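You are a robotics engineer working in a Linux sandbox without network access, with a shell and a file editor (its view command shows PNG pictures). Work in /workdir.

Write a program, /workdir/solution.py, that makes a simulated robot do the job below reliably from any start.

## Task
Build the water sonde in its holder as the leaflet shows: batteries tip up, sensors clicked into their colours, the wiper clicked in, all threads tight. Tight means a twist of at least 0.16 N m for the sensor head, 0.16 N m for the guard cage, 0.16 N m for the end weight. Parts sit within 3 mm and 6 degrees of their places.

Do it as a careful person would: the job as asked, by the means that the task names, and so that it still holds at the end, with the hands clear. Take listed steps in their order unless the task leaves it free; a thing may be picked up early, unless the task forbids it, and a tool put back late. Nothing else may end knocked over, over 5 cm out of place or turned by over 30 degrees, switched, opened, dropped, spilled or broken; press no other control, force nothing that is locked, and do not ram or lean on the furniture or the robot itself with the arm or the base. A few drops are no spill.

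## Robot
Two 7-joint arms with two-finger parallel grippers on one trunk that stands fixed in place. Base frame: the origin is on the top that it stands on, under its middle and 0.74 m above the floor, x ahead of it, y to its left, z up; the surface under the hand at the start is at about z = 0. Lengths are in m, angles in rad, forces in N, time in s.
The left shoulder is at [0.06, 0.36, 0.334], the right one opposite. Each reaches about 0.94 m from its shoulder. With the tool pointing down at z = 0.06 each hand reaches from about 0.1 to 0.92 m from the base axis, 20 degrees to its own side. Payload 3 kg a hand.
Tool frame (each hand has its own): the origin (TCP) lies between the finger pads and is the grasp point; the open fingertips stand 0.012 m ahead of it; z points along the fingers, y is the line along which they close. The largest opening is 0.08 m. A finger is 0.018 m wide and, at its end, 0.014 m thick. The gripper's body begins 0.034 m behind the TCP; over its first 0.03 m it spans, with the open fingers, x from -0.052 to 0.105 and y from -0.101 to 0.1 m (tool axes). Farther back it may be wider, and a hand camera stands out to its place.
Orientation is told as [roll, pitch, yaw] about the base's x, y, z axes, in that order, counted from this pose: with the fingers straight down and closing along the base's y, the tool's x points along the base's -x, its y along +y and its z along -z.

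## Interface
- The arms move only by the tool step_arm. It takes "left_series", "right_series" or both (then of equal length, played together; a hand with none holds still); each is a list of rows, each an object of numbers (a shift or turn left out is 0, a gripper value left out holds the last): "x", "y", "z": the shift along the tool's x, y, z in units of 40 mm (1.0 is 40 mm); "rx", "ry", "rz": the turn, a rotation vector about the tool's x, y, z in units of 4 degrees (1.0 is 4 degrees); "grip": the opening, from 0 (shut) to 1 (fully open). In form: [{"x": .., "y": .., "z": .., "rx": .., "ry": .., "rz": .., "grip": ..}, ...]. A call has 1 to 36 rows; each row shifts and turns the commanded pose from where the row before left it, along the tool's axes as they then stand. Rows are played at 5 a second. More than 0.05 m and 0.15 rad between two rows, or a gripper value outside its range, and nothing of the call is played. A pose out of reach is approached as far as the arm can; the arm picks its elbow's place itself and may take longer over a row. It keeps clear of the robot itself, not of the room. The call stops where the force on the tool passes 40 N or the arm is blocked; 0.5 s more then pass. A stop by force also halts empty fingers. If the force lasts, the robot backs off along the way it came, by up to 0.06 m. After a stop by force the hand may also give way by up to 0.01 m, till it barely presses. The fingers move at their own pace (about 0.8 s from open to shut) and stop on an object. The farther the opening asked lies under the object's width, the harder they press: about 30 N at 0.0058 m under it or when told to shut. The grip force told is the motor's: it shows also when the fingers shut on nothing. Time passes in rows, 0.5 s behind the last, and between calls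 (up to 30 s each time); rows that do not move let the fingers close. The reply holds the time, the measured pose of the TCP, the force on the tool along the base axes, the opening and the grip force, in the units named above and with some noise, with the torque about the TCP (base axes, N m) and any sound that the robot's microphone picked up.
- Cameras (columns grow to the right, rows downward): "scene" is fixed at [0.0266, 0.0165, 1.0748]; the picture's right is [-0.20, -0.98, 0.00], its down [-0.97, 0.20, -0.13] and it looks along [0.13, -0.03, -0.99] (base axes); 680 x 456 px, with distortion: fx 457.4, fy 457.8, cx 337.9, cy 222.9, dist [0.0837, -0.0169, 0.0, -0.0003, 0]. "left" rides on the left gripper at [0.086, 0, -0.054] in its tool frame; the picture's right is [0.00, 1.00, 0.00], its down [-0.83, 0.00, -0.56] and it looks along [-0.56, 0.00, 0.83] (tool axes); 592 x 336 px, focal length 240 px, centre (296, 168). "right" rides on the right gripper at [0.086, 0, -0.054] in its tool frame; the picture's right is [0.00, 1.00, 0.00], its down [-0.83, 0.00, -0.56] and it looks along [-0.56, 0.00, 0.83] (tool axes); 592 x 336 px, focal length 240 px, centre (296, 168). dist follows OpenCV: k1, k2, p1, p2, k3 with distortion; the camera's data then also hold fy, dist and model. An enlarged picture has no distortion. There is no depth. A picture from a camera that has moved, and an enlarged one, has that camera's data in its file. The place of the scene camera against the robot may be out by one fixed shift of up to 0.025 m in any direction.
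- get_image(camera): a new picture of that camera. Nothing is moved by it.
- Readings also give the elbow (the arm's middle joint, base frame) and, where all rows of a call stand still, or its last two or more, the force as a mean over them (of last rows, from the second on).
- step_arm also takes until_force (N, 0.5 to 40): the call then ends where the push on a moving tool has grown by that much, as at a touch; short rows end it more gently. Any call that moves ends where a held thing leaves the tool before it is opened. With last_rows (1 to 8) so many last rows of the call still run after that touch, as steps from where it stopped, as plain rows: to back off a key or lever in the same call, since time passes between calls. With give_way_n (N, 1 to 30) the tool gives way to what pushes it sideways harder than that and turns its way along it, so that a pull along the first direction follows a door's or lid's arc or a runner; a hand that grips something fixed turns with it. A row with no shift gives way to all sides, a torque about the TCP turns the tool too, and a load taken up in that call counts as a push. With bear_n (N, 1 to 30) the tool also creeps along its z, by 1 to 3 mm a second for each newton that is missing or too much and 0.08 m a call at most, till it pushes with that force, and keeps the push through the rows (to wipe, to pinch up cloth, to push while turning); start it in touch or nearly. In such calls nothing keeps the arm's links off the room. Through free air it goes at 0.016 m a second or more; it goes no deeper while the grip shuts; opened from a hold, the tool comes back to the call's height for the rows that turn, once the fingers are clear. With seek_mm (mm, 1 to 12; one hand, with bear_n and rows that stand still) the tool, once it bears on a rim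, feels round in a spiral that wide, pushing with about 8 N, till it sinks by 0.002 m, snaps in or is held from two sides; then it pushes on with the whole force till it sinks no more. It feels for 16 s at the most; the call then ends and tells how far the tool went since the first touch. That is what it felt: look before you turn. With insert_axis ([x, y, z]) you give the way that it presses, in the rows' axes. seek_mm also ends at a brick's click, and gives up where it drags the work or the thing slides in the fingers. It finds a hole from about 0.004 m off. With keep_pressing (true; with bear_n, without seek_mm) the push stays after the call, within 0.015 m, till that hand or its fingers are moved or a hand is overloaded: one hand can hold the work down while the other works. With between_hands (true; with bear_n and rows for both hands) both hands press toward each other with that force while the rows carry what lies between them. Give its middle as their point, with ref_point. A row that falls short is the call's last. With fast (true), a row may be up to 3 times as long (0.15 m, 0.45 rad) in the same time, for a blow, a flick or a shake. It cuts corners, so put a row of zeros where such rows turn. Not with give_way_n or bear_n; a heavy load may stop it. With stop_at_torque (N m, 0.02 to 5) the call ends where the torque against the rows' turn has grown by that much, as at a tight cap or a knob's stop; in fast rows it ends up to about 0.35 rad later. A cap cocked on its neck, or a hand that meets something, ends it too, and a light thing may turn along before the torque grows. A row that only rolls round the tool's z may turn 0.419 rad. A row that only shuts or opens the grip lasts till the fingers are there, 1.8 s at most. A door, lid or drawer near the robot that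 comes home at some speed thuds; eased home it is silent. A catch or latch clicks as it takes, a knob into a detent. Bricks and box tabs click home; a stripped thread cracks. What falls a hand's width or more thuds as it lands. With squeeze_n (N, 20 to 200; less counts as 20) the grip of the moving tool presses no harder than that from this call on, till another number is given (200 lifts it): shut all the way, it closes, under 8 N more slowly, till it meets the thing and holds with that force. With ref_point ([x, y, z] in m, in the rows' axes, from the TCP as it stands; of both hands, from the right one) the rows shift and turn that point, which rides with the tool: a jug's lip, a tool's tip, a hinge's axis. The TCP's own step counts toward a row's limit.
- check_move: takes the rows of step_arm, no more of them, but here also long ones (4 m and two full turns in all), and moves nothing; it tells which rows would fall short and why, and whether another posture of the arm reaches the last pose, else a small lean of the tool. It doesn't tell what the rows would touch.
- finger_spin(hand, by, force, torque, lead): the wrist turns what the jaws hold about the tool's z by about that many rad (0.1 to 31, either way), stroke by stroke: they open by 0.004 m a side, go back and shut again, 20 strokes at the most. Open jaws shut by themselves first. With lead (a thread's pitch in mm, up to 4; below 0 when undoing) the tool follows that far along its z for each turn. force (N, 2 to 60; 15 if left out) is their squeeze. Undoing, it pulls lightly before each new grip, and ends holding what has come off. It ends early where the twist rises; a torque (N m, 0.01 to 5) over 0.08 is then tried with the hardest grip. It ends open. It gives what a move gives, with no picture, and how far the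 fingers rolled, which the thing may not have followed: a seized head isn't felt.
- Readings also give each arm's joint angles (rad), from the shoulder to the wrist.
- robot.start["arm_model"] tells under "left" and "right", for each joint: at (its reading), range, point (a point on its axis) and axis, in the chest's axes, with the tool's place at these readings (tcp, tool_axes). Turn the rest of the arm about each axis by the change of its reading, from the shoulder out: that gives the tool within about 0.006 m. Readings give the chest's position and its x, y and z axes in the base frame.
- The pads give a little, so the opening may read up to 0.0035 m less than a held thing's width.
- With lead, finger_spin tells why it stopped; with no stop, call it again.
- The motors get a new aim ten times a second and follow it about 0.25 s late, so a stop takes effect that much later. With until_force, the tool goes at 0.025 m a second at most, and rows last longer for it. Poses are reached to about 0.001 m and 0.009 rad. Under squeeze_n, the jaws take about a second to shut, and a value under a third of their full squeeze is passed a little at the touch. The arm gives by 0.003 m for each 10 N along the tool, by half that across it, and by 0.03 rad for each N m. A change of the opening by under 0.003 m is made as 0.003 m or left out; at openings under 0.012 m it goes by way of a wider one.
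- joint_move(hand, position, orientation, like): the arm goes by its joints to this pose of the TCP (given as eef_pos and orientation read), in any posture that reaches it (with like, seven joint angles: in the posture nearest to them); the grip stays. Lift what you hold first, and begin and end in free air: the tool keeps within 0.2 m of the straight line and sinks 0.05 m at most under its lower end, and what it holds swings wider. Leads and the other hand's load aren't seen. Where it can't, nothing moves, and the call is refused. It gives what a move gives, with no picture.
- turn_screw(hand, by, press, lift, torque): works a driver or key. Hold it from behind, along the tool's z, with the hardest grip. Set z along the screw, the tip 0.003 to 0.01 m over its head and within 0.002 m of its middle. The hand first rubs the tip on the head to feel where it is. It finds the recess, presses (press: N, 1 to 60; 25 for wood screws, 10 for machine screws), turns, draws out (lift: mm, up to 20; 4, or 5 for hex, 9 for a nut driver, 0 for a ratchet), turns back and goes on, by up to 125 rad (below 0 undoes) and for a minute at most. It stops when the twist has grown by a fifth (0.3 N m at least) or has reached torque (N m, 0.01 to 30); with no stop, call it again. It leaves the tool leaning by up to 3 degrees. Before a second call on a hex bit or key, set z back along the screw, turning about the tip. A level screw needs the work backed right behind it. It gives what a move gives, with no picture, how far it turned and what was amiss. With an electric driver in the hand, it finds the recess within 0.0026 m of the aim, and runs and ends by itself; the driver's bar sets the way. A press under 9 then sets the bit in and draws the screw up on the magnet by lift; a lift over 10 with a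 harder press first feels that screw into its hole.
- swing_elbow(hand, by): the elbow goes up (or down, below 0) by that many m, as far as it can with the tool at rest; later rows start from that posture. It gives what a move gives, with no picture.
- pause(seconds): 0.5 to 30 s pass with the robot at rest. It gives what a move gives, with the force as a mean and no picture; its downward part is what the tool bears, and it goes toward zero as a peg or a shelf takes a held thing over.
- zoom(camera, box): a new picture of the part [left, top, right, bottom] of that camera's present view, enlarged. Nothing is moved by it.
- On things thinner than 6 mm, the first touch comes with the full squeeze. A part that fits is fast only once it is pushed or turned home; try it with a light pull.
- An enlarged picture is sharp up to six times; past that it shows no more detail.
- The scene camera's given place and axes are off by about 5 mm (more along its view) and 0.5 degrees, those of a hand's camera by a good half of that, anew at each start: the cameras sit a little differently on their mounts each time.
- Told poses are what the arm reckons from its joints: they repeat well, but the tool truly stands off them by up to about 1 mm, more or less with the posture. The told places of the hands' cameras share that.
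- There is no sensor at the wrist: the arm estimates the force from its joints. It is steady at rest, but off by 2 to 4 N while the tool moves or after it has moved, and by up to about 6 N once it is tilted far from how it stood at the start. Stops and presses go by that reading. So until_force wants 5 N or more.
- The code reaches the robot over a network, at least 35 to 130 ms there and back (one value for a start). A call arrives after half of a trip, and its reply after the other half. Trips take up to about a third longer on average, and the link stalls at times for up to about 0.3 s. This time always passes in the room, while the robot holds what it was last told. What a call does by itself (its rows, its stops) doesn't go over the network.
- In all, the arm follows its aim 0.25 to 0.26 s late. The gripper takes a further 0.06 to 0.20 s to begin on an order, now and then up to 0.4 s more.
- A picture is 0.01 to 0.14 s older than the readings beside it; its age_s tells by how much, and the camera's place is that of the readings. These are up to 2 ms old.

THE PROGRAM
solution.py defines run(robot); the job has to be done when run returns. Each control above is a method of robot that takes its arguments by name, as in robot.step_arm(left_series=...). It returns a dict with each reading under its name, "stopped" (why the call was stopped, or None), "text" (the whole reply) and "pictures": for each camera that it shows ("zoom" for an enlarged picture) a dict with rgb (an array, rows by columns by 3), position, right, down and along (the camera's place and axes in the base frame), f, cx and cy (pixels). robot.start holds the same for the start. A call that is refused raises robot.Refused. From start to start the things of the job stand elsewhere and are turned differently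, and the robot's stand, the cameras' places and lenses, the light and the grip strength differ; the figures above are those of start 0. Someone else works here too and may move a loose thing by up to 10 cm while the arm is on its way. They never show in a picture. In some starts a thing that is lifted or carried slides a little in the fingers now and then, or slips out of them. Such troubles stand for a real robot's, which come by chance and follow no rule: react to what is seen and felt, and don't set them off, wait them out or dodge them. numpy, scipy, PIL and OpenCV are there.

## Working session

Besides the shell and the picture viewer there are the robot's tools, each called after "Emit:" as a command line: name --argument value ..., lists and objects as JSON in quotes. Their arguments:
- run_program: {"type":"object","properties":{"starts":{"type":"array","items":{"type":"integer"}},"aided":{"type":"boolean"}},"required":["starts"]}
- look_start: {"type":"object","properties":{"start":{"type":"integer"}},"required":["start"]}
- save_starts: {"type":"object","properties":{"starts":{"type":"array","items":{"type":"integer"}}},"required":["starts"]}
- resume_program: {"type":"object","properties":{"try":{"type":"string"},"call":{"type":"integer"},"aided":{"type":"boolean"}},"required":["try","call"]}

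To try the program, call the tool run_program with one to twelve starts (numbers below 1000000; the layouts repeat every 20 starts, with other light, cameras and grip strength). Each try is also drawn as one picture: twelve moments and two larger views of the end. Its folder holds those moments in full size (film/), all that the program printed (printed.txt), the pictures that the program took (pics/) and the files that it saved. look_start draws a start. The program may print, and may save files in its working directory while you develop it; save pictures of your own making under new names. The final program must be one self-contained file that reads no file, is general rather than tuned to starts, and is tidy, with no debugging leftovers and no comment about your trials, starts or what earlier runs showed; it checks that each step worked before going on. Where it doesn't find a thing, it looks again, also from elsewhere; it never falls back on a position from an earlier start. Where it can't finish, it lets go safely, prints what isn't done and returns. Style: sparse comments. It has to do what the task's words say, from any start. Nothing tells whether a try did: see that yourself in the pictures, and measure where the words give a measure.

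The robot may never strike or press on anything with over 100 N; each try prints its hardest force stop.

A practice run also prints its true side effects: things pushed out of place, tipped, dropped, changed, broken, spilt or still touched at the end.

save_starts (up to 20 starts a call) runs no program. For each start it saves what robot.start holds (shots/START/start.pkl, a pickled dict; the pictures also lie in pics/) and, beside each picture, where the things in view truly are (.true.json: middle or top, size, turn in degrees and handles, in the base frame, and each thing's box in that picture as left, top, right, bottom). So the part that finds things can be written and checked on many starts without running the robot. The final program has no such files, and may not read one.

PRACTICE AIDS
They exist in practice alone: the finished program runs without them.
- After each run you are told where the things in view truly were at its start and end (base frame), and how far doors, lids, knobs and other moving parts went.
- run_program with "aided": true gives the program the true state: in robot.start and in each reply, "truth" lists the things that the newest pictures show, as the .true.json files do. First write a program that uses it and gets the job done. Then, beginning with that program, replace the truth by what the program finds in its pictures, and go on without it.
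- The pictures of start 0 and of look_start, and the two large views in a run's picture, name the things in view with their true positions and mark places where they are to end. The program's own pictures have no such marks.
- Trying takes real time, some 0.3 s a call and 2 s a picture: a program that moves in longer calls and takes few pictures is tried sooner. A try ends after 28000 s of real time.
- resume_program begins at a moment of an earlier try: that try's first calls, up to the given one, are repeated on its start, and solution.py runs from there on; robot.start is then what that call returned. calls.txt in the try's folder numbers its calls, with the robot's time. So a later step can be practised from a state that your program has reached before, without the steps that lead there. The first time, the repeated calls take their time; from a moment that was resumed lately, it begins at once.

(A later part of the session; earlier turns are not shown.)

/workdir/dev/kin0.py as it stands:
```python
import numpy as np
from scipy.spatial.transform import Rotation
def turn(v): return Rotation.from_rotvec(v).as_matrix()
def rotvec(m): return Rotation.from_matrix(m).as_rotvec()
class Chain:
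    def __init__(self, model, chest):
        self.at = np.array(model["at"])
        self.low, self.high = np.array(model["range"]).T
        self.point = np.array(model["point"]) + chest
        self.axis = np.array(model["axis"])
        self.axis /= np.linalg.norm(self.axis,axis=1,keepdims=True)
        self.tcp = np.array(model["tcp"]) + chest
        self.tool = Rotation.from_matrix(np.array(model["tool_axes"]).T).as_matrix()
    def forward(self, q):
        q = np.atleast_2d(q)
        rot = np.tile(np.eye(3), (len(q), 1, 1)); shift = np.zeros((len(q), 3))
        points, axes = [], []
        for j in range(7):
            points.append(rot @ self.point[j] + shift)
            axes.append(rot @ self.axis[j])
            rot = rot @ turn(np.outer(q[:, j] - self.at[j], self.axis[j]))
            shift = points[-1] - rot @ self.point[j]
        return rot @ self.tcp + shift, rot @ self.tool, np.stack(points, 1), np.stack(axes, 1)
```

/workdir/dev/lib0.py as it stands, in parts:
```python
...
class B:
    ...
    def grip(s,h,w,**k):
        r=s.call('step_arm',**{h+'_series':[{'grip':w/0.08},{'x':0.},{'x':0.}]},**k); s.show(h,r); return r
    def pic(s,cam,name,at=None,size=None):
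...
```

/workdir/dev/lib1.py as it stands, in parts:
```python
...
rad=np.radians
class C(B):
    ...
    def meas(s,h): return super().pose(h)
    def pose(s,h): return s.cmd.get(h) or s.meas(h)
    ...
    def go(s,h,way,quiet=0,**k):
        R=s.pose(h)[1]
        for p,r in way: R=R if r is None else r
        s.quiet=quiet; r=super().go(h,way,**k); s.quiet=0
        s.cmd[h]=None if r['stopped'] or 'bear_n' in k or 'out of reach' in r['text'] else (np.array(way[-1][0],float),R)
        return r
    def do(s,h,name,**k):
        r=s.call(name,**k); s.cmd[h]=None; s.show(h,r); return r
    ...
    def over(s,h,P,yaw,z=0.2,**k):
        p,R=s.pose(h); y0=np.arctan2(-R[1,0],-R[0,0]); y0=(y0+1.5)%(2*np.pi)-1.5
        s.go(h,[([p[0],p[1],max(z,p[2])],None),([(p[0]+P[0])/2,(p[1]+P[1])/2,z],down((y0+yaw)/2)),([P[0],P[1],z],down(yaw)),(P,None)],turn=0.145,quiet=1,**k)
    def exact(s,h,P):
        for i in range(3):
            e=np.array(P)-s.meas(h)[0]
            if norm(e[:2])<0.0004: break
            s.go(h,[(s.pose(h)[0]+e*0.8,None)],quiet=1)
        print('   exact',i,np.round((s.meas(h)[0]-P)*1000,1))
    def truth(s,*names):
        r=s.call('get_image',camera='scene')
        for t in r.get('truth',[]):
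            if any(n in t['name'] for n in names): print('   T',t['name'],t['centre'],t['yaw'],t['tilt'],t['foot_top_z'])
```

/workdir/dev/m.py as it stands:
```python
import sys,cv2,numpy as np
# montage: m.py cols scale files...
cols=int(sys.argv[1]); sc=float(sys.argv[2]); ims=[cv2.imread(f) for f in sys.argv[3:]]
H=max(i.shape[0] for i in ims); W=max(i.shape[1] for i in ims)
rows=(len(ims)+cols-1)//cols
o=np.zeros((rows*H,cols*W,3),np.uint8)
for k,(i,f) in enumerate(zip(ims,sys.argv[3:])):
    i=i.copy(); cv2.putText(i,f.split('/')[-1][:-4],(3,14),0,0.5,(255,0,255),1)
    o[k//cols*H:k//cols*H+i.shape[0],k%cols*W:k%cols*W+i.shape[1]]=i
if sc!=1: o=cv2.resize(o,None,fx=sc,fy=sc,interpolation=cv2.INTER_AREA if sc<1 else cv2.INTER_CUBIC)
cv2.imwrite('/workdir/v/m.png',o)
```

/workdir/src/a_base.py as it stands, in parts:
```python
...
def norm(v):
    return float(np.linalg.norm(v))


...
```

Emit:
run_program --starts '[16]' --aided true

```text
start 16: the program ran to its end; ended at 89 s after 59 calls; force stops 0; side effects: none; picture: runs/010_start16/film.png
truly, at the start (base frame, m): battery housing middle [0.455, 0.181, 0.037], turned 134.0 degrees; green battery middle [0.264, 0.23, 0.025], turned 24.0 degrees; green battery middle [0.277, 0.086, 0.025], turned 117.0 degrees; green battery middle [0.29, 0.309, 0.025], turned -74.0 degrees; green battery middle [0.383, 0.182, 0.025], turned 173.0 degrees; drying capsule middle [0.388, 0.28, 0.036], turned -90.0 degrees; sensor head middle [0.225, 0.011, 0.029], turned -64.0 degrees; acidity sensor middle [0.428, -0.22, 0.032], turned -95.0 degrees; conductivity sensor middle [0.48, -0.269, 0.036], turned -95.0 degrees; oxygen sensor middle [0.424, -0.265, 0.04], turned -95.0 degrees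; turbidity sensor middle [0.484, -0.224, 0.044], turned -95.0 degrees; wiper middle [0.304, -0.238, 0.006], turned 88.0 degrees; guard cage middle [0.46, -0.02, 0.029], turned -160.0 degrees; end weight middle [0.349, -0.14, 0.01], turned 64.0 degrees; leaflet middle [0.688, 0.026, 0.133], turned -89.0 degrees; cell block middle [0.388, 0.325, 0.012], turned -90.0 degrees
truly, at the end (base frame, m): battery housing middle [0.38, 0.05, 0.045], turned 90.0 degrees; green battery middle [0.264, 0.23, 0.025], turned 24.0 degrees; green battery middle [0.364, 0.051, 0.073], turned 117.0 degrees; green battery middle [0.29, 0.309, 0.025], turned -74.0 degrees; green battery middle [0.395, 0.051, 0.073], turned 172.0 degrees; drying capsule middle [0.388, 0.28, 0.036], turned -90.0 degrees; sensor head middle [0.225, 0.011, 0.029], turned -64.0 degrees; acidity sensor middle [0.428, -0.22, 0.032], turned -95.0 degrees; oxygen sensor middle [0.424, -0.265, 0.04], turned -95.0 degrees; turbidity sensor middle [0.484, -0.224, 0.044], turned -95.0 degrees; wiper middle [0.304, -0.238, 0.006], turned 88.0 degrees; guard cage middle [0.46, -0.02, 0.029], turned -160.0 degrees; end weight middle [0.349, -0.14, 0.01], turned 64.0 degrees; cell block middle [0.388, 0.325, 0.012], turned -90.0 degrees; leaflet middle [0.688, 0.026, 0.133], turned -89.0 degrees; sensor block middle [0.452, -0.267, 0.015], turned -95.0 degrees
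s much as
#10 t=22 p=[289.5  51.2  15.8] o=[-0.002, 0.0, 0.007] F=[-1.2, -1.1, 0.4] Mz=0.07 w=0.0 g=30 stopped in row 8 (right hand): the force on the tool changed by as much as 
#13 t=29 p=[454.8 179.2  51.2] o=[0.0, -0.002, 0.77] F=[-0.2, -1.0, 1.3] Mz=0.02 w=58.1 g=20 
   exact 1 [ 0.1  0.1 -0.6]
#17 t=36 p=[378.9  50.5  59.2] o=[0.0, 0.0, 0.0] F=[-0.2, -0.6, -1.9] Mz=0.02 w=58.1 g=20 stopped in row 17 (right hand): the force on the tool changed by as much as
#18 t=38 p=[381.3  50.6  60.7] o=[0.0, 0.0, 0.002] F=[1.4, -1.0, 1.1] Mz=-0.02 w=58.1 g=20 stopped in row 8 (right hand): the force on the tool changed by as much as 
#20 t=41 p=[376.5  50.3  60.2] o=[0.0, -0.003, 0.002] F=[0.4, -1.8, 0.1] Mz=0.03 w=58.1 g=20 stopped in row 8 (right hand): the force on the tool changed by as much as 
#22 t=44 p=[378.6  50.8  59.2] o=[0.0, -0.003, 0.002] F=[-0.3, -0.4, 0.1] Mz=0.1 w=58.1 g=20 stopped in row 4 (right hand): the force on the tool changed by as much as 
#24 t=47 p=[378.9  49.9  59.5] o=[0.002, -0.007, 0.002] F=[-1.3, 0.6, 2.6] Mz=0.09 w=58.1 g=20 stopped in row 9 (right hand): the force on the tool changed by as much as 
#26 t=50 p=[378.7  49.9  59.6] o=[0.0, -0.004, 0.002] F=[-0.6, -0.3, -0.2] Mz=0.09 w=75.0 g=0 
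   T battery housing [0.38, 0.05, 0.045] 90.0 0 [0.008, 0.082]
  inl 0.8894406 rms 0.07110766154362534
[379.44  50.07   1.63   7.75]
#33 t=59 p=[381.8 181.6  47.8] o=[-0.002, 0.005, 0.0] F=[-0.2, -0.2, 1.0] Mz=0.1 w=13.4 g=18 
   exact 2 [-0.3  0.  -0.2]
#39 t=66 p=[394.6  50.6  95.8] o=[-0.002, 0.004, 0.0] F=[-1.1, -1.4, 4.3] Mz=0.06 w=13.4 g=18 
#40 t=68 p=[394.6  50.6  95.8] o=[-0.002, 0.005, 0.0] F=[-0.2, -1.1, -0.5] Mz=0.06 w=20.5 g=0 
   T green battery [0.264, 0.23, 0.025] 24.0 0 [0.0, 0.05]
   T green battery [0.277, 0.086, 0.025] 117.0 0 [0.0, 0.05]
   T green battery [0.29, 0.309, 0.025] -74.0 0 [0.0, 0.05]
   T green battery [0.395, 0.05, 0.073] 173.0 0 [0.048, 0.098]
#47 t=76 p=[276.7  86.   48.5] o=[-0.002, 0.005, 0.0] F=[-0.1, -1.8, 1.5] Mz=0.07 w=13.4 g=17 
   exact 2 [-0.2  0.5  0. ]
#54 t=85 p=[364.2  51.3  96.1] o=[-0.002, 0.005, 0.002] F=[-1.5, -0.4, 0.5] Mz=0.09 w=13.4 g=18 stopped in row 15 (right hand): the force on the tool changed by as much as
#55 t=86 p=[364.2  51.3  96. ] o=[-0.002, 0.005, 0.002] F=[-1.4, -0.1, 0.4] Mz=0.09 w=20.5 g=0 
   T green battery [0.264, 0.23, 0.025] 24.0 0 [0.0, 0.05]
   T green battery [0.364, 0.051, 0.073] 117.0 0 [0.048, 0.098]
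   T green battery [0.29, 0.309, 0.025] -74.0 0 [0.0, 0.05]
```

```bash
cd /workdir; head -3 runs/010_start16/printed.txt; tail -3 runs/010_start16/calls.txt; d=runs/010_start16; python3 dev/m.py 2 0.8 $d/{h_in,b_in0,b_in1,b_done1}.png
```

```text
#6 t=14 p=[378.4  50.2  20. ] o=[0.002, 0.0, -0.002] F=[-0.6, -1.1, 0.5] Mz=-0.05 w=0.0 g=30 stopped in row 13 (right hand): the force on the tool changed by as much as
#8 t=18 p=[349.1  50.3  32.8] o=[0.0, 0.0, -0.002] F=[-0.7, -1.4, 0.7] Mz=0.04 w=0.0 g=30 stopped in row 10 (right hand): the force on the tool changed by as much as
#10 t=22 p=[289.5  51.2  15.8] o=[-0.002, 0.0, 0.007] F=[-1.2, -1.1, 0.4] Mz=0.07 w=0.0 g=30 stopped in row 8 (right hand): the force on the tool changed by as much as 
57 88.5 s get_image
58 88.6 s get_image
59 88.7 s zoom
```

View /workdir/v/m.png

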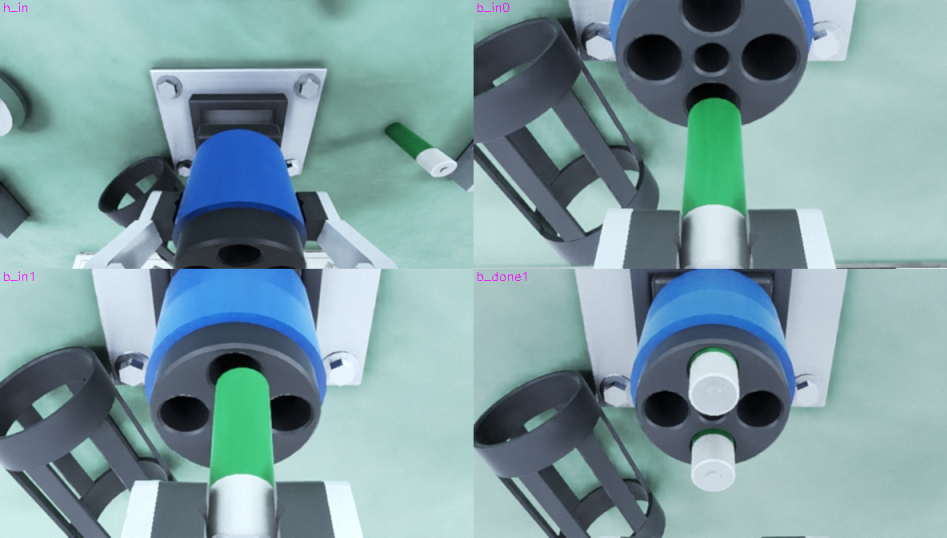

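```bash
cd /workdir; python3 - <<'E'
s=open('dev/lib1.py').read()
s=s.replace("""        return r
    def do(""","""        if s.cmd[h] is not None and norm(s.last[h+'_force'])<6:
            p,R=s.cmd[h]; s.cmd[h]=(p+0.6*(s.meas(h)[0]-p),R)
        return r
    def do(""")
open('dev/lib1.py','w').write(s)
E
cat > solution.py <<'E'
exec(open('/workdir/dev/lib1.py').read())
def run(robot):
    b=C(robot); h='right'
    H=np.array([.37944,.05007,0]); top=.082
    for k,c in enumerate(([.2633,.2306],[.2893,.3096])):
        sg=1 if k==0 else -1
        b.over(h,[c[0],c[1]+sg*.003,.09],rad(90),z=0.17,grip=0.035); b.go(h,[([c[0],c[1]+sg*.003,.048],None)],step=.02,quiet=1); b.grip(h,0)
        P=H+[0,sg*.0184,top+.048+.004]
        b.over(h,P,rad(90),z=0.17); b.exact(h,P)
        b.go(h,[(b.pose(h)[0]-Z*0.042,None)],step=0.003,until_force=8)
        b.grip(h,0.02); b.over(h,H+Z*0.15,rad(90),z=0.15)
    c=[.3873,.2806]
    b.over(h,[*c,.11],rad(45),z=0.17,grip=0.035); b.go(h,[([*c,.069],None)],step=.02,quiet=1); b.grip(h,0)
    P=H+[0,0,top+.064+.004]
    b.over(h,P,rad(45),z=0.19); b.exact(h,P); b.pic(h,f'c_in',at=P-Z*0.05,size=0.09)
    b.go(h,[(b.pose(h)[0]-Z*0.042,None)],step=0.003,until_force=8)
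    b.grip(h,0.02); b.over(h,H+Z*0.17,rad(45),z=0.17); b.truth('green','dry');  b.pic(h,f'c_done',at=H+Z*0.09,size=0.09)
    c=[.2244,.0117]
    b.over(h,[*c,.1],rad(90),z=0.17,grip=0.076); b.go(h,[([*c,.036],None)],step=.02,quiet=1); b.grip(h,0)
    P=H+[0,0,.115+.036]
    b.over(h,P,rad(120),z=0.19); b.exact(h,P); b.pic(h,f'd_in')
    b.go(h,[(b.pose(h)[0]-Z*0.06,None)],step=0.003,until_force=8); b.truth('head')
    for i in range(2):
        r=b.do(h,'finger_spin',hand=h,by=3.0,force=15,torque=0.25,lead=2); b.truth('head')
    print(r['text'])
E
```

```text
(no output)
```

Emit:
resume_program --try "runs/010_start16" --call 56 --aided true

```text
start 16: the program ran to its end; ended at 191 s after 46 calls; force stops 0; side effects: none; picture: runs/011_start16/film.png
truly, at the start (base frame, m): battery housing middle [0.455, 0.181, 0.037], turned 134.0 degrees; green battery middle [0.264, 0.23, 0.025], turned 24.0 degrees; green battery middle [0.277, 0.086, 0.025], turned 117.0 degrees; green battery middle [0.29, 0.309, 0.025], turned -74.0 degrees; green battery middle [0.383, 0.182, 0.025], turned 173.0 degrees; drying capsule middle [0.388, 0.28, 0.036], turned -90.0 degrees; sensor head middle [0.225, 0.011, 0.029], turned -64.0 degrees; acidity sensor middle [0.428, -0.22, 0.032], turned -95.0 degrees; conductivity sensor middle [0.48, -0.269, 0.036], turned -95.0 degrees; oxygen sensor middle [0.424, -0.265, 0.04], turned -95.0 degrees; turbidity sensor middle [0.484, -0.224, 0.044], turned -95.0 degrees; wiper middle [0.304, -0.238, 0.006], turned 88.0 degrees; guard cage middle [0.46, -0.02, 0.029], turned -160.0 degrees; end weight middle [0.349, -0.14, 0.01], turned 64.0 degrees; leaflet middle [0.688, 0.026, 0.133], turned -89.0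 degrees; cell block middle [0.388, 0.325, 0.012], turned -90.0 degrees
truly, at the end (base frame, m): battery housing middle [0.38, 0.05, 0.045], turned 90.0 degrees; green battery middle [0.38, 0.064, 0.073], turned 24.0 degrees; green battery middle [0.365, 0.05, 0.073], turned 118.0 degrees; green battery middle [0.306, 0.286, 0.007], turned 74.0 degrees; green battery middle [0.396, 0.05, 0.073], turned 172.0 degrees; drying capsule middle [0.381, 0.049, 0.079], turned -90.0 degrees; sensor head middle [0.38, 0.05, 0.103], turned -18.0 degrees; wiper middle [0.304, -0.238, 0.006], turned 88.0 degrees; guard cage middle [0.46, -0.02, 0.029], turned -160.0 degrees; end weight middle [0.349, -0.14, 0.01], turned 64.0 degrees; cell block middle [0.388, 0.325, 0.012], turned -90.0 degrees; leaflet middle [0.688, 0.026, 0.133], turned -89.0 degrees; sensor block middle [0.452, -0.267, 0.015], turned -95.0 degrees
e held thing left the tool; the commanded 
   exact 2 [-0.7  1.8  0. ]
#18 t=123 p=[378.6  33.9  93.9] o=[0.0, -0.002, 1.574] F=[-1.6, -2.9, 6.2] Mz=0.17 w=0.0 g=26 
#19 t=124 p=[378.4  34.   93.9] o=[0.0, -0.002, 1.574] F=[-0.5, -1.1, 1.2] Mz=0.15 w=20.0 g=0 
#23 t=132 p=[386.8 280.6  69.3] o=[0.0, 0.0, 0.789] F=[-0.5, -0.8, 0.8] Mz=0.1 w=13.0 g=19 
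   exact 1 [-0.  -0.3 -0.4]
#28 t=140 p=[379.7  50.5 112.4] o=[0.0, 0.0, 0.789] F=[0.2, -0.2, 2.0] Mz=0.06 w=13.0 g=19 stopped in row 15 (right hand): the force on the tool changed by as much as
#29 t=141 p=[379.7  50.5 112.4] o=[0.0, 0.0, 0.789] F=[0.3, -0.2, 1.4] Mz=0.07 w=20.0 g=0 
   T green battery [0.38, 0.065, 0.073] 24.0 0 [0.048, 0.098]
   T green battery [0.365, 0.05, 0.073] 117.0 0 [0.048, 0.098]
   T green battery [0.306, 0.286, 0.007] 74.0 90 [-0.001, 0.015]
   T green battery [0.395, 0.05, 0.073] 172.0 0 [0.048, 0.098]
   T drying capsule [0.38, 0.05, 0.079] -90.0 0 [0.048, 0.109]
#36 t=149 p=[224.4  12.4  36.1] o=[0.002, -0.002, 1.569] F=[-0.6, -1.6, -0.5] Mz=-0.01 w=57.9 g=20 
   exact 2 [-0.1  0.1  0.4]
#41 t=157 p=[379.6  49.8 112.4] o=[-0.002, -0.003, 2.094] F=[-1.0, -0.6, 0.4] Mz=0.19 w=57.9 g=21 stopped in row 15 (right hand): the force on the tool changed by as much as
   T sensor head [0.381, 0.049, 0.105] -34.0 0 [0.076, 0.135]
#43 t=174 p=[379.6  49.7 111.3] o=[0.002, 0.003, 1.182] F=[-0.4, -1.6, 0.5] Mz=0.04 w=72.8 g=0  fingers rolled: 3.002 strokes: 3
   T sensor head [0.38, 0.05, 0.104] 154.0 0 [0.075, 0.133]
#45 t=191 p=[379.9  49.5 110. ] o=[0.0, 0.009, 0.274] F=[-0.6, -0.3, 0.4] Mz=0.05 w=72.8 g=0  fingers rolled: 3.002 strokes: 3
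   T sensor head [0.38, 0.05, 0.103] -18.0 0 [0.074, 0.132]
clock: 191.2
left_eef_pos: [0.0606, 0.7282, 0.3879]
left_orientation: [-0.002, 0.002, 1.567]
left_force: [0.3, 0.5, 0.5]
left_mean force: [0.24, 0.49, 0.58]
left_moment: [0.06, 0.08, 0.04]
left_width: 0.0801
left_grip_force: 0.0
left_joint angles: [-1.517, -0.597, -0.044, 2.499, -0.024, 1.243, 0.021]
left_elbow: [0.0501, 0.2512, 0.6422]
right_eef_pos: [0.3799, 0.0495, 0.11]
right_orientation: [0.0, 0.009, 0.274]
right_force: [-0.6, -0.3, 0.4]
right_mean force: [-0.75, -0.18, 0.53]
right_moment: [0.1, 0.01, 0.05]
right_width: 0.0728
right_grip_force: 0.0
right_joint angles: [1.127, 0.307, -0.209, 2.325, 0.136, 0.525, 0.536]
right_elbow: [0.15, -0.211, 0.611]
chest position: [-0.0001, 0.0001, 0.3339]
chest axes: [[1.0, 0.0, 0.0], [0.0, 1.0, 0.0], [0.0, 0.0, 1.0]]
fingers rolled: 3.002
strokes: 3
```

```bash
cd /workdir && ls -la . src dev runs && cat src/a_base.py && cat solution.py
```

```text
.:
total 40
drwxr-xr-x  9 agent agent 4096 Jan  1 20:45 .
drwxr-xr-x 22 root  root  4096 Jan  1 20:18 ..
drwxr-xr-x  3 agent agent 4096 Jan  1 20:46 dev
drwxr-xr-x  2 agent agent 4096 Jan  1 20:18 pics
drwxr-xr-x 13 agent agent 4096 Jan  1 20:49 runs
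drwxr-xr-x 22 agent agent 4096 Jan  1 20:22 shots
-rw-r--r--  1 agent agent 1432 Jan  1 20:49 solution.py
drwxr-xr-x  2 agent agent 4096 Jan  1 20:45 src
drwxr-xr-x  3 agent agent 4096 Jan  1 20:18 start0
drwxr-xr-x  2 agent agent 4096 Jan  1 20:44 v

dev:
total 52
drwxr-xr-x 3 agent agent 4096 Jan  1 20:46 .
drwxr-xr-x 9 agent agent 4096 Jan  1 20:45 ..
drwxr-xr-x 2 agent agent 4096 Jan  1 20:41 __pycache__
-rw-r--r-- 1 agent agent  176 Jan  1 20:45 fix16.npy
-rw-r--r-- 1 agent agent 1141 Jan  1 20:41 kin0.py
-rw-r--r-- 1 agent agent 2864 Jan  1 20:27 lib0.py
-rw-r--r-- 1 agent agent 2575 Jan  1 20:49 lib1.py
-rw-r--r-- 1 agent agent  615 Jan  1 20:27 m.py
-rw-r--r-- 1 agent agent 2320 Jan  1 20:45 m1.py
-rw-r--r-- 1 agent agent 1383 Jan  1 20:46 m2.py
-rw-r--r-- 1 agent agent 5343 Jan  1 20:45 measure.py
-rw-r--r-- 1 agent agent  911 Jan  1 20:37 rect.py

runs:
total 52
drwxr-xr-x 13 agent agent 4096 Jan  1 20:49 .
drwxr-xr-x  9 agent agent 4096 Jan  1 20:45 ..
drwxr-xr-x  4 agent agent 4096 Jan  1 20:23 002_start0
drwxr-xr-x  4 agent agent 4096 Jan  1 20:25 003_start0
drwxr-xr-x  4 agent agent 4096 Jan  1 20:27 004_start0
drwxr-xr-x  4 agent agent 4096 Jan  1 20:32 005_start3
drwxr-xr-x  4 agent agent 4096 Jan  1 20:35 006_start16
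drwxr-xr-x  4 agent agent 4096 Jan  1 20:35 006_start7
drwxr-xr-x  4 agent agent 4096 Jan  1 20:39 007_start27
drwxr-xr-x  4 agent agent 4096 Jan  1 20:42 008_start10
drwxr-xr-x  4 agent agent 4096 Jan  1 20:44 009_start16
drwxr-xr-x  4 agent agent 4096 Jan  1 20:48 010_start16
drwxr-xr-x  4 agent agent 4096 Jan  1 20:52 011_start16

src:
total 12
drwxr-xr-x 2 agent agent 4096 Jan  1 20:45 .
drwxr-xr-x 9 agent agent 4096 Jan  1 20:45 ..
-rw-r--r-- 1 agent agent 2181 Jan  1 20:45 a_base.py
"""Builds the water sonde in its holder. Lengths are in m unless a table says mm."""
import itertools
from dataclasses import dataclass, field

import cv2
import numpy as np
from scipy.spatial import cKDTree
from scipy.spatial.transform import Rotation

MM = 0.001
X, Y, Z = np.eye(3)
DOWN = np.diag([-1.0, 1.0, -1.0])
HANDS = ("left", "right")


class Trouble(Exception):
    """A step did not work; it may be tried again."""


def unit(v):
    return v / np.maximum(np.linalg.norm(v, axis=-1, keepdims=True), 1e-12)


def norm(v):
    return float(np.linalg.norm(v))


def turn(vector):
    return Rotation.from_rotvec(vector).as_matrix()


def rotvec(matrix):
    return Rotation.from_matrix(matrix).as_rotvec()


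def angle(a, b):
    return float(np.arccos(np.clip(unit(a) @ unit(b), -1, 1)))


def swing(a, b):
    """The shortest turn that takes direction a to direction b."""
    axis = np.cross(a, b)
    if norm(axis) < 1e-9:
        axis = np.cross(a, X if abs(a[0]) < 0.9 else Y)
    return turn(unit(axis) * angle(a, b))


def circle(count, start=0.0):
    t = start + np.arange(count) * 2 * np.pi / count
    return np.stack([np.cos(t), np.sin(t), 0 * t], 1)


class Pose:
    """A place p and axes r (columns)."""

    def __init__(self, p, r=None):
        self.p = np.array(p, float)
        self.r = np.eye(3) if r is None else np.array(r, float)

    def __matmul__(self, other):
        return Pose(self.p + self.r @ other.p, self.r @ other.r)

    def __call__(self, points):
        return np.asarray(points) @ self.r.T + self.p

    def inverse(self):
        return Pose(-self.p @ self.r, self.r.T)

    def local(self, points):
        return (np.asarray(points) - self.p) @ self.r

    def moved(self, shift):
        return Pose(self.p + shift, self.r)

    def turned(self, rotation, about):
        return Pose(about + rotation @ (self.p - about), rotation @ self.r)

    @property
    def axis(self):
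        return self.r[:, 2]

    @property
    def yaw(self):
        return float(np.arctan2(self.r[1, 0], self.r[0, 0]))


def upright(p, yaw=0.0):
    return Pose(p, turn(Z * yaw))


def from_above(p, yaw):
    return Pose(p, turn(Z * yaw) @ DOWN)
exec(open('/workdir/dev/lib1.py').read())
def run(robot):
    b=C(robot); h='right'
    H=np.array([.37944,.05007,0]); top=.082
    for k,c in enumerate(([.2633,.2306],[.2893,.3096])):
        sg=1 if k==0 else -1
        b.over(h,[c[0],c[1]+sg*.003,.09],rad(90),z=0.17,grip=0.035); b.go(h,[([c[0],c[1]+sg*.003,.048],None)],step=.02,quiet=1); b.grip(h,0)
        P=H+[0,sg*.0184,top+.048+.004]
        b.over(h,P,rad(90),z=0.17); b.exact(h,P)
        b.go(h,[(b.pose(h)[0]-Z*0.042,None)],step=0.003,until_force=8)
        b.grip(h,0.02); b.over(h,H+Z*0.15,rad(90),z=0.15)
    c=[.3873,.2806]
    b.over(h,[*c,.11],rad(45),z=0.17,grip=0.035); b.go(h,[([*c,.069],None)],step=.02,quiet=1); b.grip(h,0)
    P=H+[0,0,top+.064+.004]
    b.over(h,P,rad(45),z=0.19); b.exact(h,P); b.pic(h,f'c_in',at=P-Z*0.05,size=0.09)
    b.go(h,[(b.pose(h)[0]-Z*0.042,None)],step=0.003,until_force=8)
    b.grip(h,0.02); b.over(h,H+Z*0.17,rad(45),z=0.17); b.truth('green','dry');  b.pic(h,f'c_done',at=H+Z*0.09,size=0.09)
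    c=[.2244,.0117]
    b.over(h,[*c,.1],rad(90),z=0.17,grip=0.076); b.go(h,[([*c,.036],None)],step=.02,quiet=1); b.grip(h,0)
    P=H+[0,0,.115+.036]
    b.over(h,P,rad(120),z=0.19); b.exact(h,P); b.pic(h,f'd_in')
    b.go(h,[(b.pose(h)[0]-Z*0.06,None)],step=0.003,until_force=8); b.truth('head')
    for i in range(2):
        r=b.do(h,'finger_spin',hand=h,by=3.0,force=15,torque=0.25,lead=2); b.truth('head')
    print(r['text'])
```

```bash
cd /workdir && cat dev/lib0.py dev/lib1.py dev/kin0.py && cat dev/measure.py
```

```text
import numpy as np, cv2, time, pickle
from scipy.spatial.transform import Rotation as Rot
D=np.diag([-1.,1,-1])
def R_of(o): return Rot.from_euler('xyz',o).as_matrix()@D
def ori(R): return Rot.from_matrix(R@D).as_euler('xyz')
def down(yaw,pitch=0): return (Rot.from_euler('z',yaw)*Rot.from_euler('y',pitch)).as_matrix()@D
class B:
    def __init__(s,robot):
        s.r=robot; s.last=robot.start; s.n=0
    def call(s,name,**k):
        t=time.time()
        r=getattr(s.r,name)(**k)
        if 'left_eef_pos' in r: s.last=r
        s.dt=time.time()-t
        return r
    def pose(s,h): return np.array(s.last[h+'_eef_pos']),R_of(s.last[h+'_orientation'])
    def rows(s,h,way,step=0.04,turn=0.12):
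        p,R=s.pose(h); out=[]
        for p1,R1 in way:
            p1=np.array(p1,float); R1=R if R1 is None else R1
            rv=Rot.from_matrix(R.T@R1).as_rotvec()
            n=max(1,int(np.ceil(max(np.linalg.norm(p1-p)/step,np.linalg.norm(rv)/turn))))
            dp=(p1-p)/n; dR=Rot.from_rotvec(rv/n).as_matrix()
            for i in range(n):
                d=R.T@dp/0.04; a=np.degrees(rv/n)/4
                out.append(dict(x=d[0],y=d[1],z=d[2],rx=a[0],ry=a[1],rz=a[2]))
                R=R@dR
            p=p1
        return [{k:float(v) for k,v in r.items()} for r in out]
    def go(s,h,way,grip=None,step=0.04,turn=0.12,still=0,**k):
        rows=s.rows(h,way,step,turn)+[{'x':0.} for i in range(still)]
        if grip is not None: rows[0]['grip']=grip/0.08
        for i in range(0,len(rows),36):
            r=s.call('step_arm',**{h+'_series':rows[i:i+36]},**k)
            if r['stopped']: break
        s.show(h,r,way[-1][0])
        return r
    def show(s,h,r,aim=None):
        p,R=s.pose(h)
        print(f"t={r['clock']:.1f} dt={s.dt:.1f} {h} p={p} o={r[h+'_orientation']} err={None if aim is None else np.round((p-aim)*1000,1)} F={r[h+'_force']} M={r[h+'_moment']} w={r[h+'_width']} g={r[h+'_grip_force']} stop={r['stopped']}", [ (k,v) for k,v in r.items() if not k.startswith(('left_','right_','chest','left j','right j')) and k not in('clock','stopped','text','pictures','truth')])
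    def grip(s,h,w,**k):
        r=s.call('step_arm',**{h+'_series':[{'grip':w/0.08},{'x':0.},{'x':0.}]},**k); s.show(h,r); return r
    def pic(s,cam,name,at=None,size=None):
        p=s.call('get_image',camera=cam)['pictures'][cam]
        if at is not None:
            d=np.array(at)-p['position']; z=d@p['along']
            u=p['cx']+p['f']*(d@p['right'])/z; v=p['cy']+p['f']*(d@p['down'])/z
            hh=p['f']*size/z/2
            H,W=p['rgb'].shape[:2]
            b=[max(0,u-hh*W/H),max(0,v-hh),min(W,u+hh*W/H),min(H,v+hh)]
            p=s.call('zoom',camera=cam,box=[int(x) for x in b])['pictures']['zoom']
        cv2.imwrite(name+'.png',p['rgb'][:,:,::-1])
        pickle.dump({k:p[k] for k in p},open(name+'.pkl','wb'))
        return p
import sys; sys.path.insert(0,'/workdir/dev')
exec(open('/workdir/dev/measure.py').read())
from lib0 import B,down,ori,R_of
from kin0 import Chain
rad=np.radians
class C(B):
    def __init__(s,robot):
        super().__init__(robot); s.cmd={}
        m=pickle.load(open('/workdir/shots/16/start.pkl','rb'))
        s.ch={h:Chain(m['arm_model'][h],np.array(m['chest position'])) for h in HANDS}
        s.fix=np.load('/workdir/dev/fix16.npy'); s.calls=0
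    def call(s,name,**k):
        s.calls+=1; return super().call(name,**k)
    def meas(s,h): return super().pose(h)
    def pose(s,h): return s.cmd.get(h) or s.meas(h)
    def show(s,h,r,aim=None):
        if getattr(s,'quiet',0) and not r['stopped']: return
        p,R=s.meas(h)
        ex=[f'{k}: {v}' for k,v in r.items() if not k.startswith(('left_','right_','chest','left j','right j','stop')) and k not in('clock','text','pictures','truth')]
        print(f"#{s.calls} t={r['clock']:.0f} p={np.round(p*1000,1)} o={r[h+'_orientation']} F={r[h+'_force']} Mz={r[h+'_moment'][2]} w={r[h+'_width']*1000:.1f} g={r[h+'_grip_force']:.0f} {(r['stopped'] or '')[:75]}",*ex)
    def go(s,h,way,quiet=0,**k):
        R=s.pose(h)[1]
        for p,r in way: R=R if r is None else r
        s.quiet=quiet; r=super().go(h,way,**k); s.quiet=0
        s.cmd[h]=None if r['stopped'] or 'bear_n' in k or 'out of reach' in r['text'] else (np.array(way[-1][0],float),R)
        if s.cmd[h] is not None and norm(s.last[h+'_force'])<6:
            p,R=s.cmd[h]; s.cmd[h]=(p+0.6*(s.meas(h)[0]-p),R)
        return r
    def do(s,h,name,**k):
        r=s.call(name,**k); s.cmd[h]=None; s.show(h,r); return r
    def jm(s,h,q):
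        p,R,_,_=s.ch[h].forward(np.array(q)); s.cmd[h]=None
        s.call('joint_move',hand=h,position=p[0].tolist(),orientation=ori(R[0]).tolist(),like=list(q))
    def over(s,h,P,yaw,z=0.2,**k):
        p,R=s.pose(h); y0=np.arctan2(-R[1,0],-R[0,0]); y0=(y0+1.5)%(2*np.pi)-1.5
        s.go(h,[([p[0],p[1],max(z,p[2])],None),([(p[0]+P[0])/2,(p[1]+P[1])/2,z],down((y0+yaw)/2)),([P[0],P[1],z],down(yaw)),(P,None)],turn=0.145,quiet=1,**k)
    def exact(s,h,P):
        for i in range(3):
            e=np.array(P)-s.meas(h)[0]
            if norm(e[:2])<0.0004: break
            s.go(h,[(s.pose(h)[0]+e*0.8,None)],quiet=1)
        print('   exact',i,np.round((s.meas(h)[0]-P)*1000,1))
    def truth(s,*names):
        r=s.call('get_image',camera='scene')
        for t in r.get('truth',[]):
            if any(n in t['name'] for n in names): print('   T',t['name'],t['centre'],t['yaw'],t['tilt'],t['foot_top_z'])
import numpy as np
from scipy.spatial.transform import Rotation
def turn(v): return Rotation.from_rotvec(v).as_matrix()
def rotvec(m): return Rotation.from_matrix(m).as_rotvec()
class Chain:
    def __init__(self, model, chest):
        self.at = np.array(model["at"])
        self.low, self.high = np.array(model["range"]).T
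        self.point = np.array(model["point"]) + chest
        self.axis = np.array(model["axis"])
        self.axis /= np.linalg.norm(self.axis,axis=1,keepdims=True)
        self.tcp = np.array(model["tcp"]) + chest
        self.tool = Rotation.from_matrix(np.array(model["tool_axes"]).T).as_matrix()
    def forward(self, q):
        q = np.atleast_2d(q)
        rot = np.tile(np.eye(3), (len(q), 1, 1)); shift = np.zeros((len(q), 3))
        points, axes = [], []
        for j in range(7):
            points.append(rot @ self.point[j] + shift)
            axes.append(rot @ self.axis[j])
            rot = rot @ turn(np.outer(q[:, j] - self.at[j], self.axis[j]))
            shift = points[-1] - rot @ self.point[j]
        return rot @ self.tcp + shift, rot @ self.tool, np.stack(points, 1), np.stack(axes, 1)
import sys,pickle
exec(open('/workdir/src/a_base.py').read())
class View:
    def __init__(s,p,fix=None):
        s.rgb=p['rgb']; s.f=p['f']; s.c=np.array([p['cx'],p['cy']])-0.5
        s.told=Pose(p['position'],Rotation.from_matrix(np.array([p['right'],p['down'],p['along']]).T).as_matrix())
        s.set(np.zeros(6) if fix is None else fix)
        s.log=cv2.GaussianBlur(np.log(s.rgb.astype('f4')+20),(0,0),0.8)
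    def set(s,x): s.pose=s.told@Pose(x[:3],turn(x[3:]))
    def project(s,P):
        d=s.pose.local(P); return d[...,:2]/d[...,2:]*s.f+s.c
def load(n,fix=None,d='runs/009_start16/'): return View(pickle.load(open('/workdir/'+d+n+'.pkl','rb')),fix)
def rect(v,o,ex,ey,w,h,s=8,gamma=0.6,grid=False):
    a,b=np.meshgrid(np.arange(-w/2,w/2,1/s),np.arange(-h/2,h/2,1/s))
    uv=v.project(np.array(o)+(a[...,None]*np.array(ex)+b[...,None]*np.array(ey))/1000).astype('f4')
    im=cv2.remap(v.rgb[:,:,::-1],uv[...,0],uv[...,1],cv2.INTER_CUBIC)
    im=(255*(im/255.)**gamma).astype('u1')
    for x in range(-int(w/2)//5*5,int(w/2)+1,5):
        XX=int((x+w/2)*s); cv2.line(im,(XX,0),(XX,10 if x%10 else 16),(255,0,255),1)
        if x%10==0: cv2.putText(im,str(x),(XX+2,26),0,0.35,(255,0,255),1)
    for y in range(-int(h/2)//5*5,int(h/2)+1,5):
        YY=int((y+h/2)*s); cv2.line(im,(0,YY),(10 if y%10 else 16,YY),(255,0,255),1)
        if y%10==0: cv2.putText(im,str(y),(18,YY+3),0,0.35,(255,0,255),1)
    return im
def outline(drums,boxes,marks,eye):
    P=[];T=[]
    th=np.arctan2(eye[1],eye[0]); rho=np.hypot(*eye[:2])
    for z0,z1,r in drums:
        for sg in(-1,1):
            a=th+sg*np.arccos(min(1,r/rho)); z=np.linspace(z0,z1,14)[1:-1]
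            P.append(np.c_[np.tile([r*np.cos(a),r*np.sin(a)],(len(z),1)),z]); T.append(np.tile(Z,(len(z),1)))
        for z in(z0,z1):
            c=circle(40,th); P.append(c*r+Z*z); T.append(np.cross(Z,c))
    for x,y,z,r in marks:
        c=circle(24); P.append(c*r+[x,y,z]); T.append(np.cross(Z,c))
    for c,h in boxes:
        c=np.array(c);h=np.array(h)
        for k in range(3):
            for s in itertools.product((-1,1),repeat=2):
                o=np.insert(np.array(s,float),k,0); t=np.linspace(-.8,.8,12)[:,None]*np.eye(3)[k]
                P.append(c+h*(o+t)); T.append(np.tile(np.eye(3)[k],(12,1)))
    P=np.vstack(P);T=np.vstack(T); d=eye-P; vis=np.ones(len(P),bool); e=0.25e-3
    d=np.where(abs(d)<1e-9,1e-9,d)
    for z0,z1,r in drums:
        a=(d[:,:2]**2).sum(1); b=(P[:,:2]*d[:,:2]).sum(1); cc=(P[:,:2]**2).sum(1)-(r-e)**2
        disc=b*b-a*cc; sq=np.sqrt(np.maximum(disc,0)); t=np.sort([(z0+e-P[:,2])/d[:,2],(z1-e-P[:,2])/d[:,2]],0)
        vis&=~((disc>0)&(np.minimum((-b+sq)/a,t[1])>np.maximum(np.maximum((-b-sq)/a,t[0]),0)))
    for c,h in boxes:
        c=np.array(c);h=np.array(h)-e
        t=np.sort([(c-h-P)/d,(c+h-P)/d],0); vis&=~(t[1].min(1)>np.maximum(t[0].max(1),0))
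    return P,T,vis
def fit(views,model,x0,sig,reaches=(3,2,1.2,.8,.6,.6),draw=None,cam=False):
    x=np.array(x0,float); sig=np.array(sig,float)
    def ev(x,v):
        if cam: v.set(x[-6:])
        pose,dr,bx,mk=model(x)
        P,T,vis=outline(dr,bx,mk,pose.local(v.pose.p)); P=pose(P); uv=v.project(P)
        n=unit(v.project(P+1e-4*T@pose.r.T)-uv)[:,::-1]*[1,-1]
        return uv,n,vis,v.f/v.pose.local(P)[:,2].mean()*MM
    for reach in reaches:
        A=[];B=[];W=[];dd=[]
        for v in views:
            uv,n,vis,sc=ev(x,v); H,Wd=v.rgb.shape[:2]
            vis&=(uv[:,0]>4)&(uv[:,0]<Wd-5)&(uv[:,1]>4)&(uv[:,1]<H-5)
            s=np.arange(-np.ceil(reach*sc)-1.5,np.ceil(reach*sc)+2,.5)
            q=(uv[:,None]+s[None,:,None]*n[:,None]).astype('f4')
            pr=cv2.remap(v.log,q[...,0],q[...,1],cv2.INTER_LINEAR,borderMode=cv2.BORDER_REPLICATE)
            g=np.linalg.norm(pr[:,2:]-pr[:,:-2],axis=2); s=s[1:-1]
            peak=(g[:,1:-1]>=g[:,:-2])&(g[:,1:-1]>=g[:,2:])
            k=(peak*g[:,1:-1]*np.exp(-.5*(s[1:-1]/(reach*sc))**2)).argmax(1)+1; i=np.arange(len(k))
            off=s[k]+.25*(g[i,k-1]-g[i,k+1])/np.minimum(g[i,k-1]-2*g[i,k]+g[i,k+1],-1e-6)
            w=vis*peak[i,k-1]*np.clip(g[i,k]/.1,0,1)**2
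            J=np.stack([((ev(x+1e-3*sig*e,v)[0]-uv)*n).sum(1)/1e-3 for e in np.eye(len(x))],1)
            A.append(J/sc);B.append(off/sc);W.append(w); dd.append((uv,n,off,w,vis))
        A,B,W=np.vstack(A),np.hstack(B),np.hstack(W); dx=np.zeros(len(x))
        for it in range(6):
            w=W/(1+((B-A@dx)/(reach*.3))**2)**2/.3**2
            dx=np.linalg.solve(A.T@(A*w[:,None])+np.eye(len(x)),A.T@(w*B)-(x-x0)/sig)
        x+=dx*sig
    res=B-A@dx; print('  inl',(W*(abs(res)<.3)).sum()/W.sum(),'rms',np.sqrt((w*res**2).sum()/w.sum()))
    if draw is not None:
        for v in views:
            uv,n,vis,sc=ev(x,v); im=(255*(v.rgb[:,:,::-1]/255.)**.7).astype('u1').copy()
            for p in uv[vis]: cv2.circle(im,tuple((p*16).astype(int)),10,(0,0,255),-1,cv2.LINE_AA,4)
            draw.append(im)
    return x
def sheet(ims,cols=3,sc=1,name='m'):
    H=max(i.shape[0] for i in ims);W=max(i.shape[1] for i in ims)
    o=np.zeros((-(-len(ims)//cols)*H,cols*W,3),'u1')
    for k,i in enumerate(ims): o[k//cols*H:k//cols*H+i.shape[0],k%cols*W:k%cols*W+i.shape[1]]=i
    cv2.imwrite(f'/workdir/v/{name}.png',cv2.resize(o,None,fx=sc,fy=sc,interpolation=cv2.INTER_AREA))
np.set_printoptions(precision=2,suppress=True,linewidth=150)
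```

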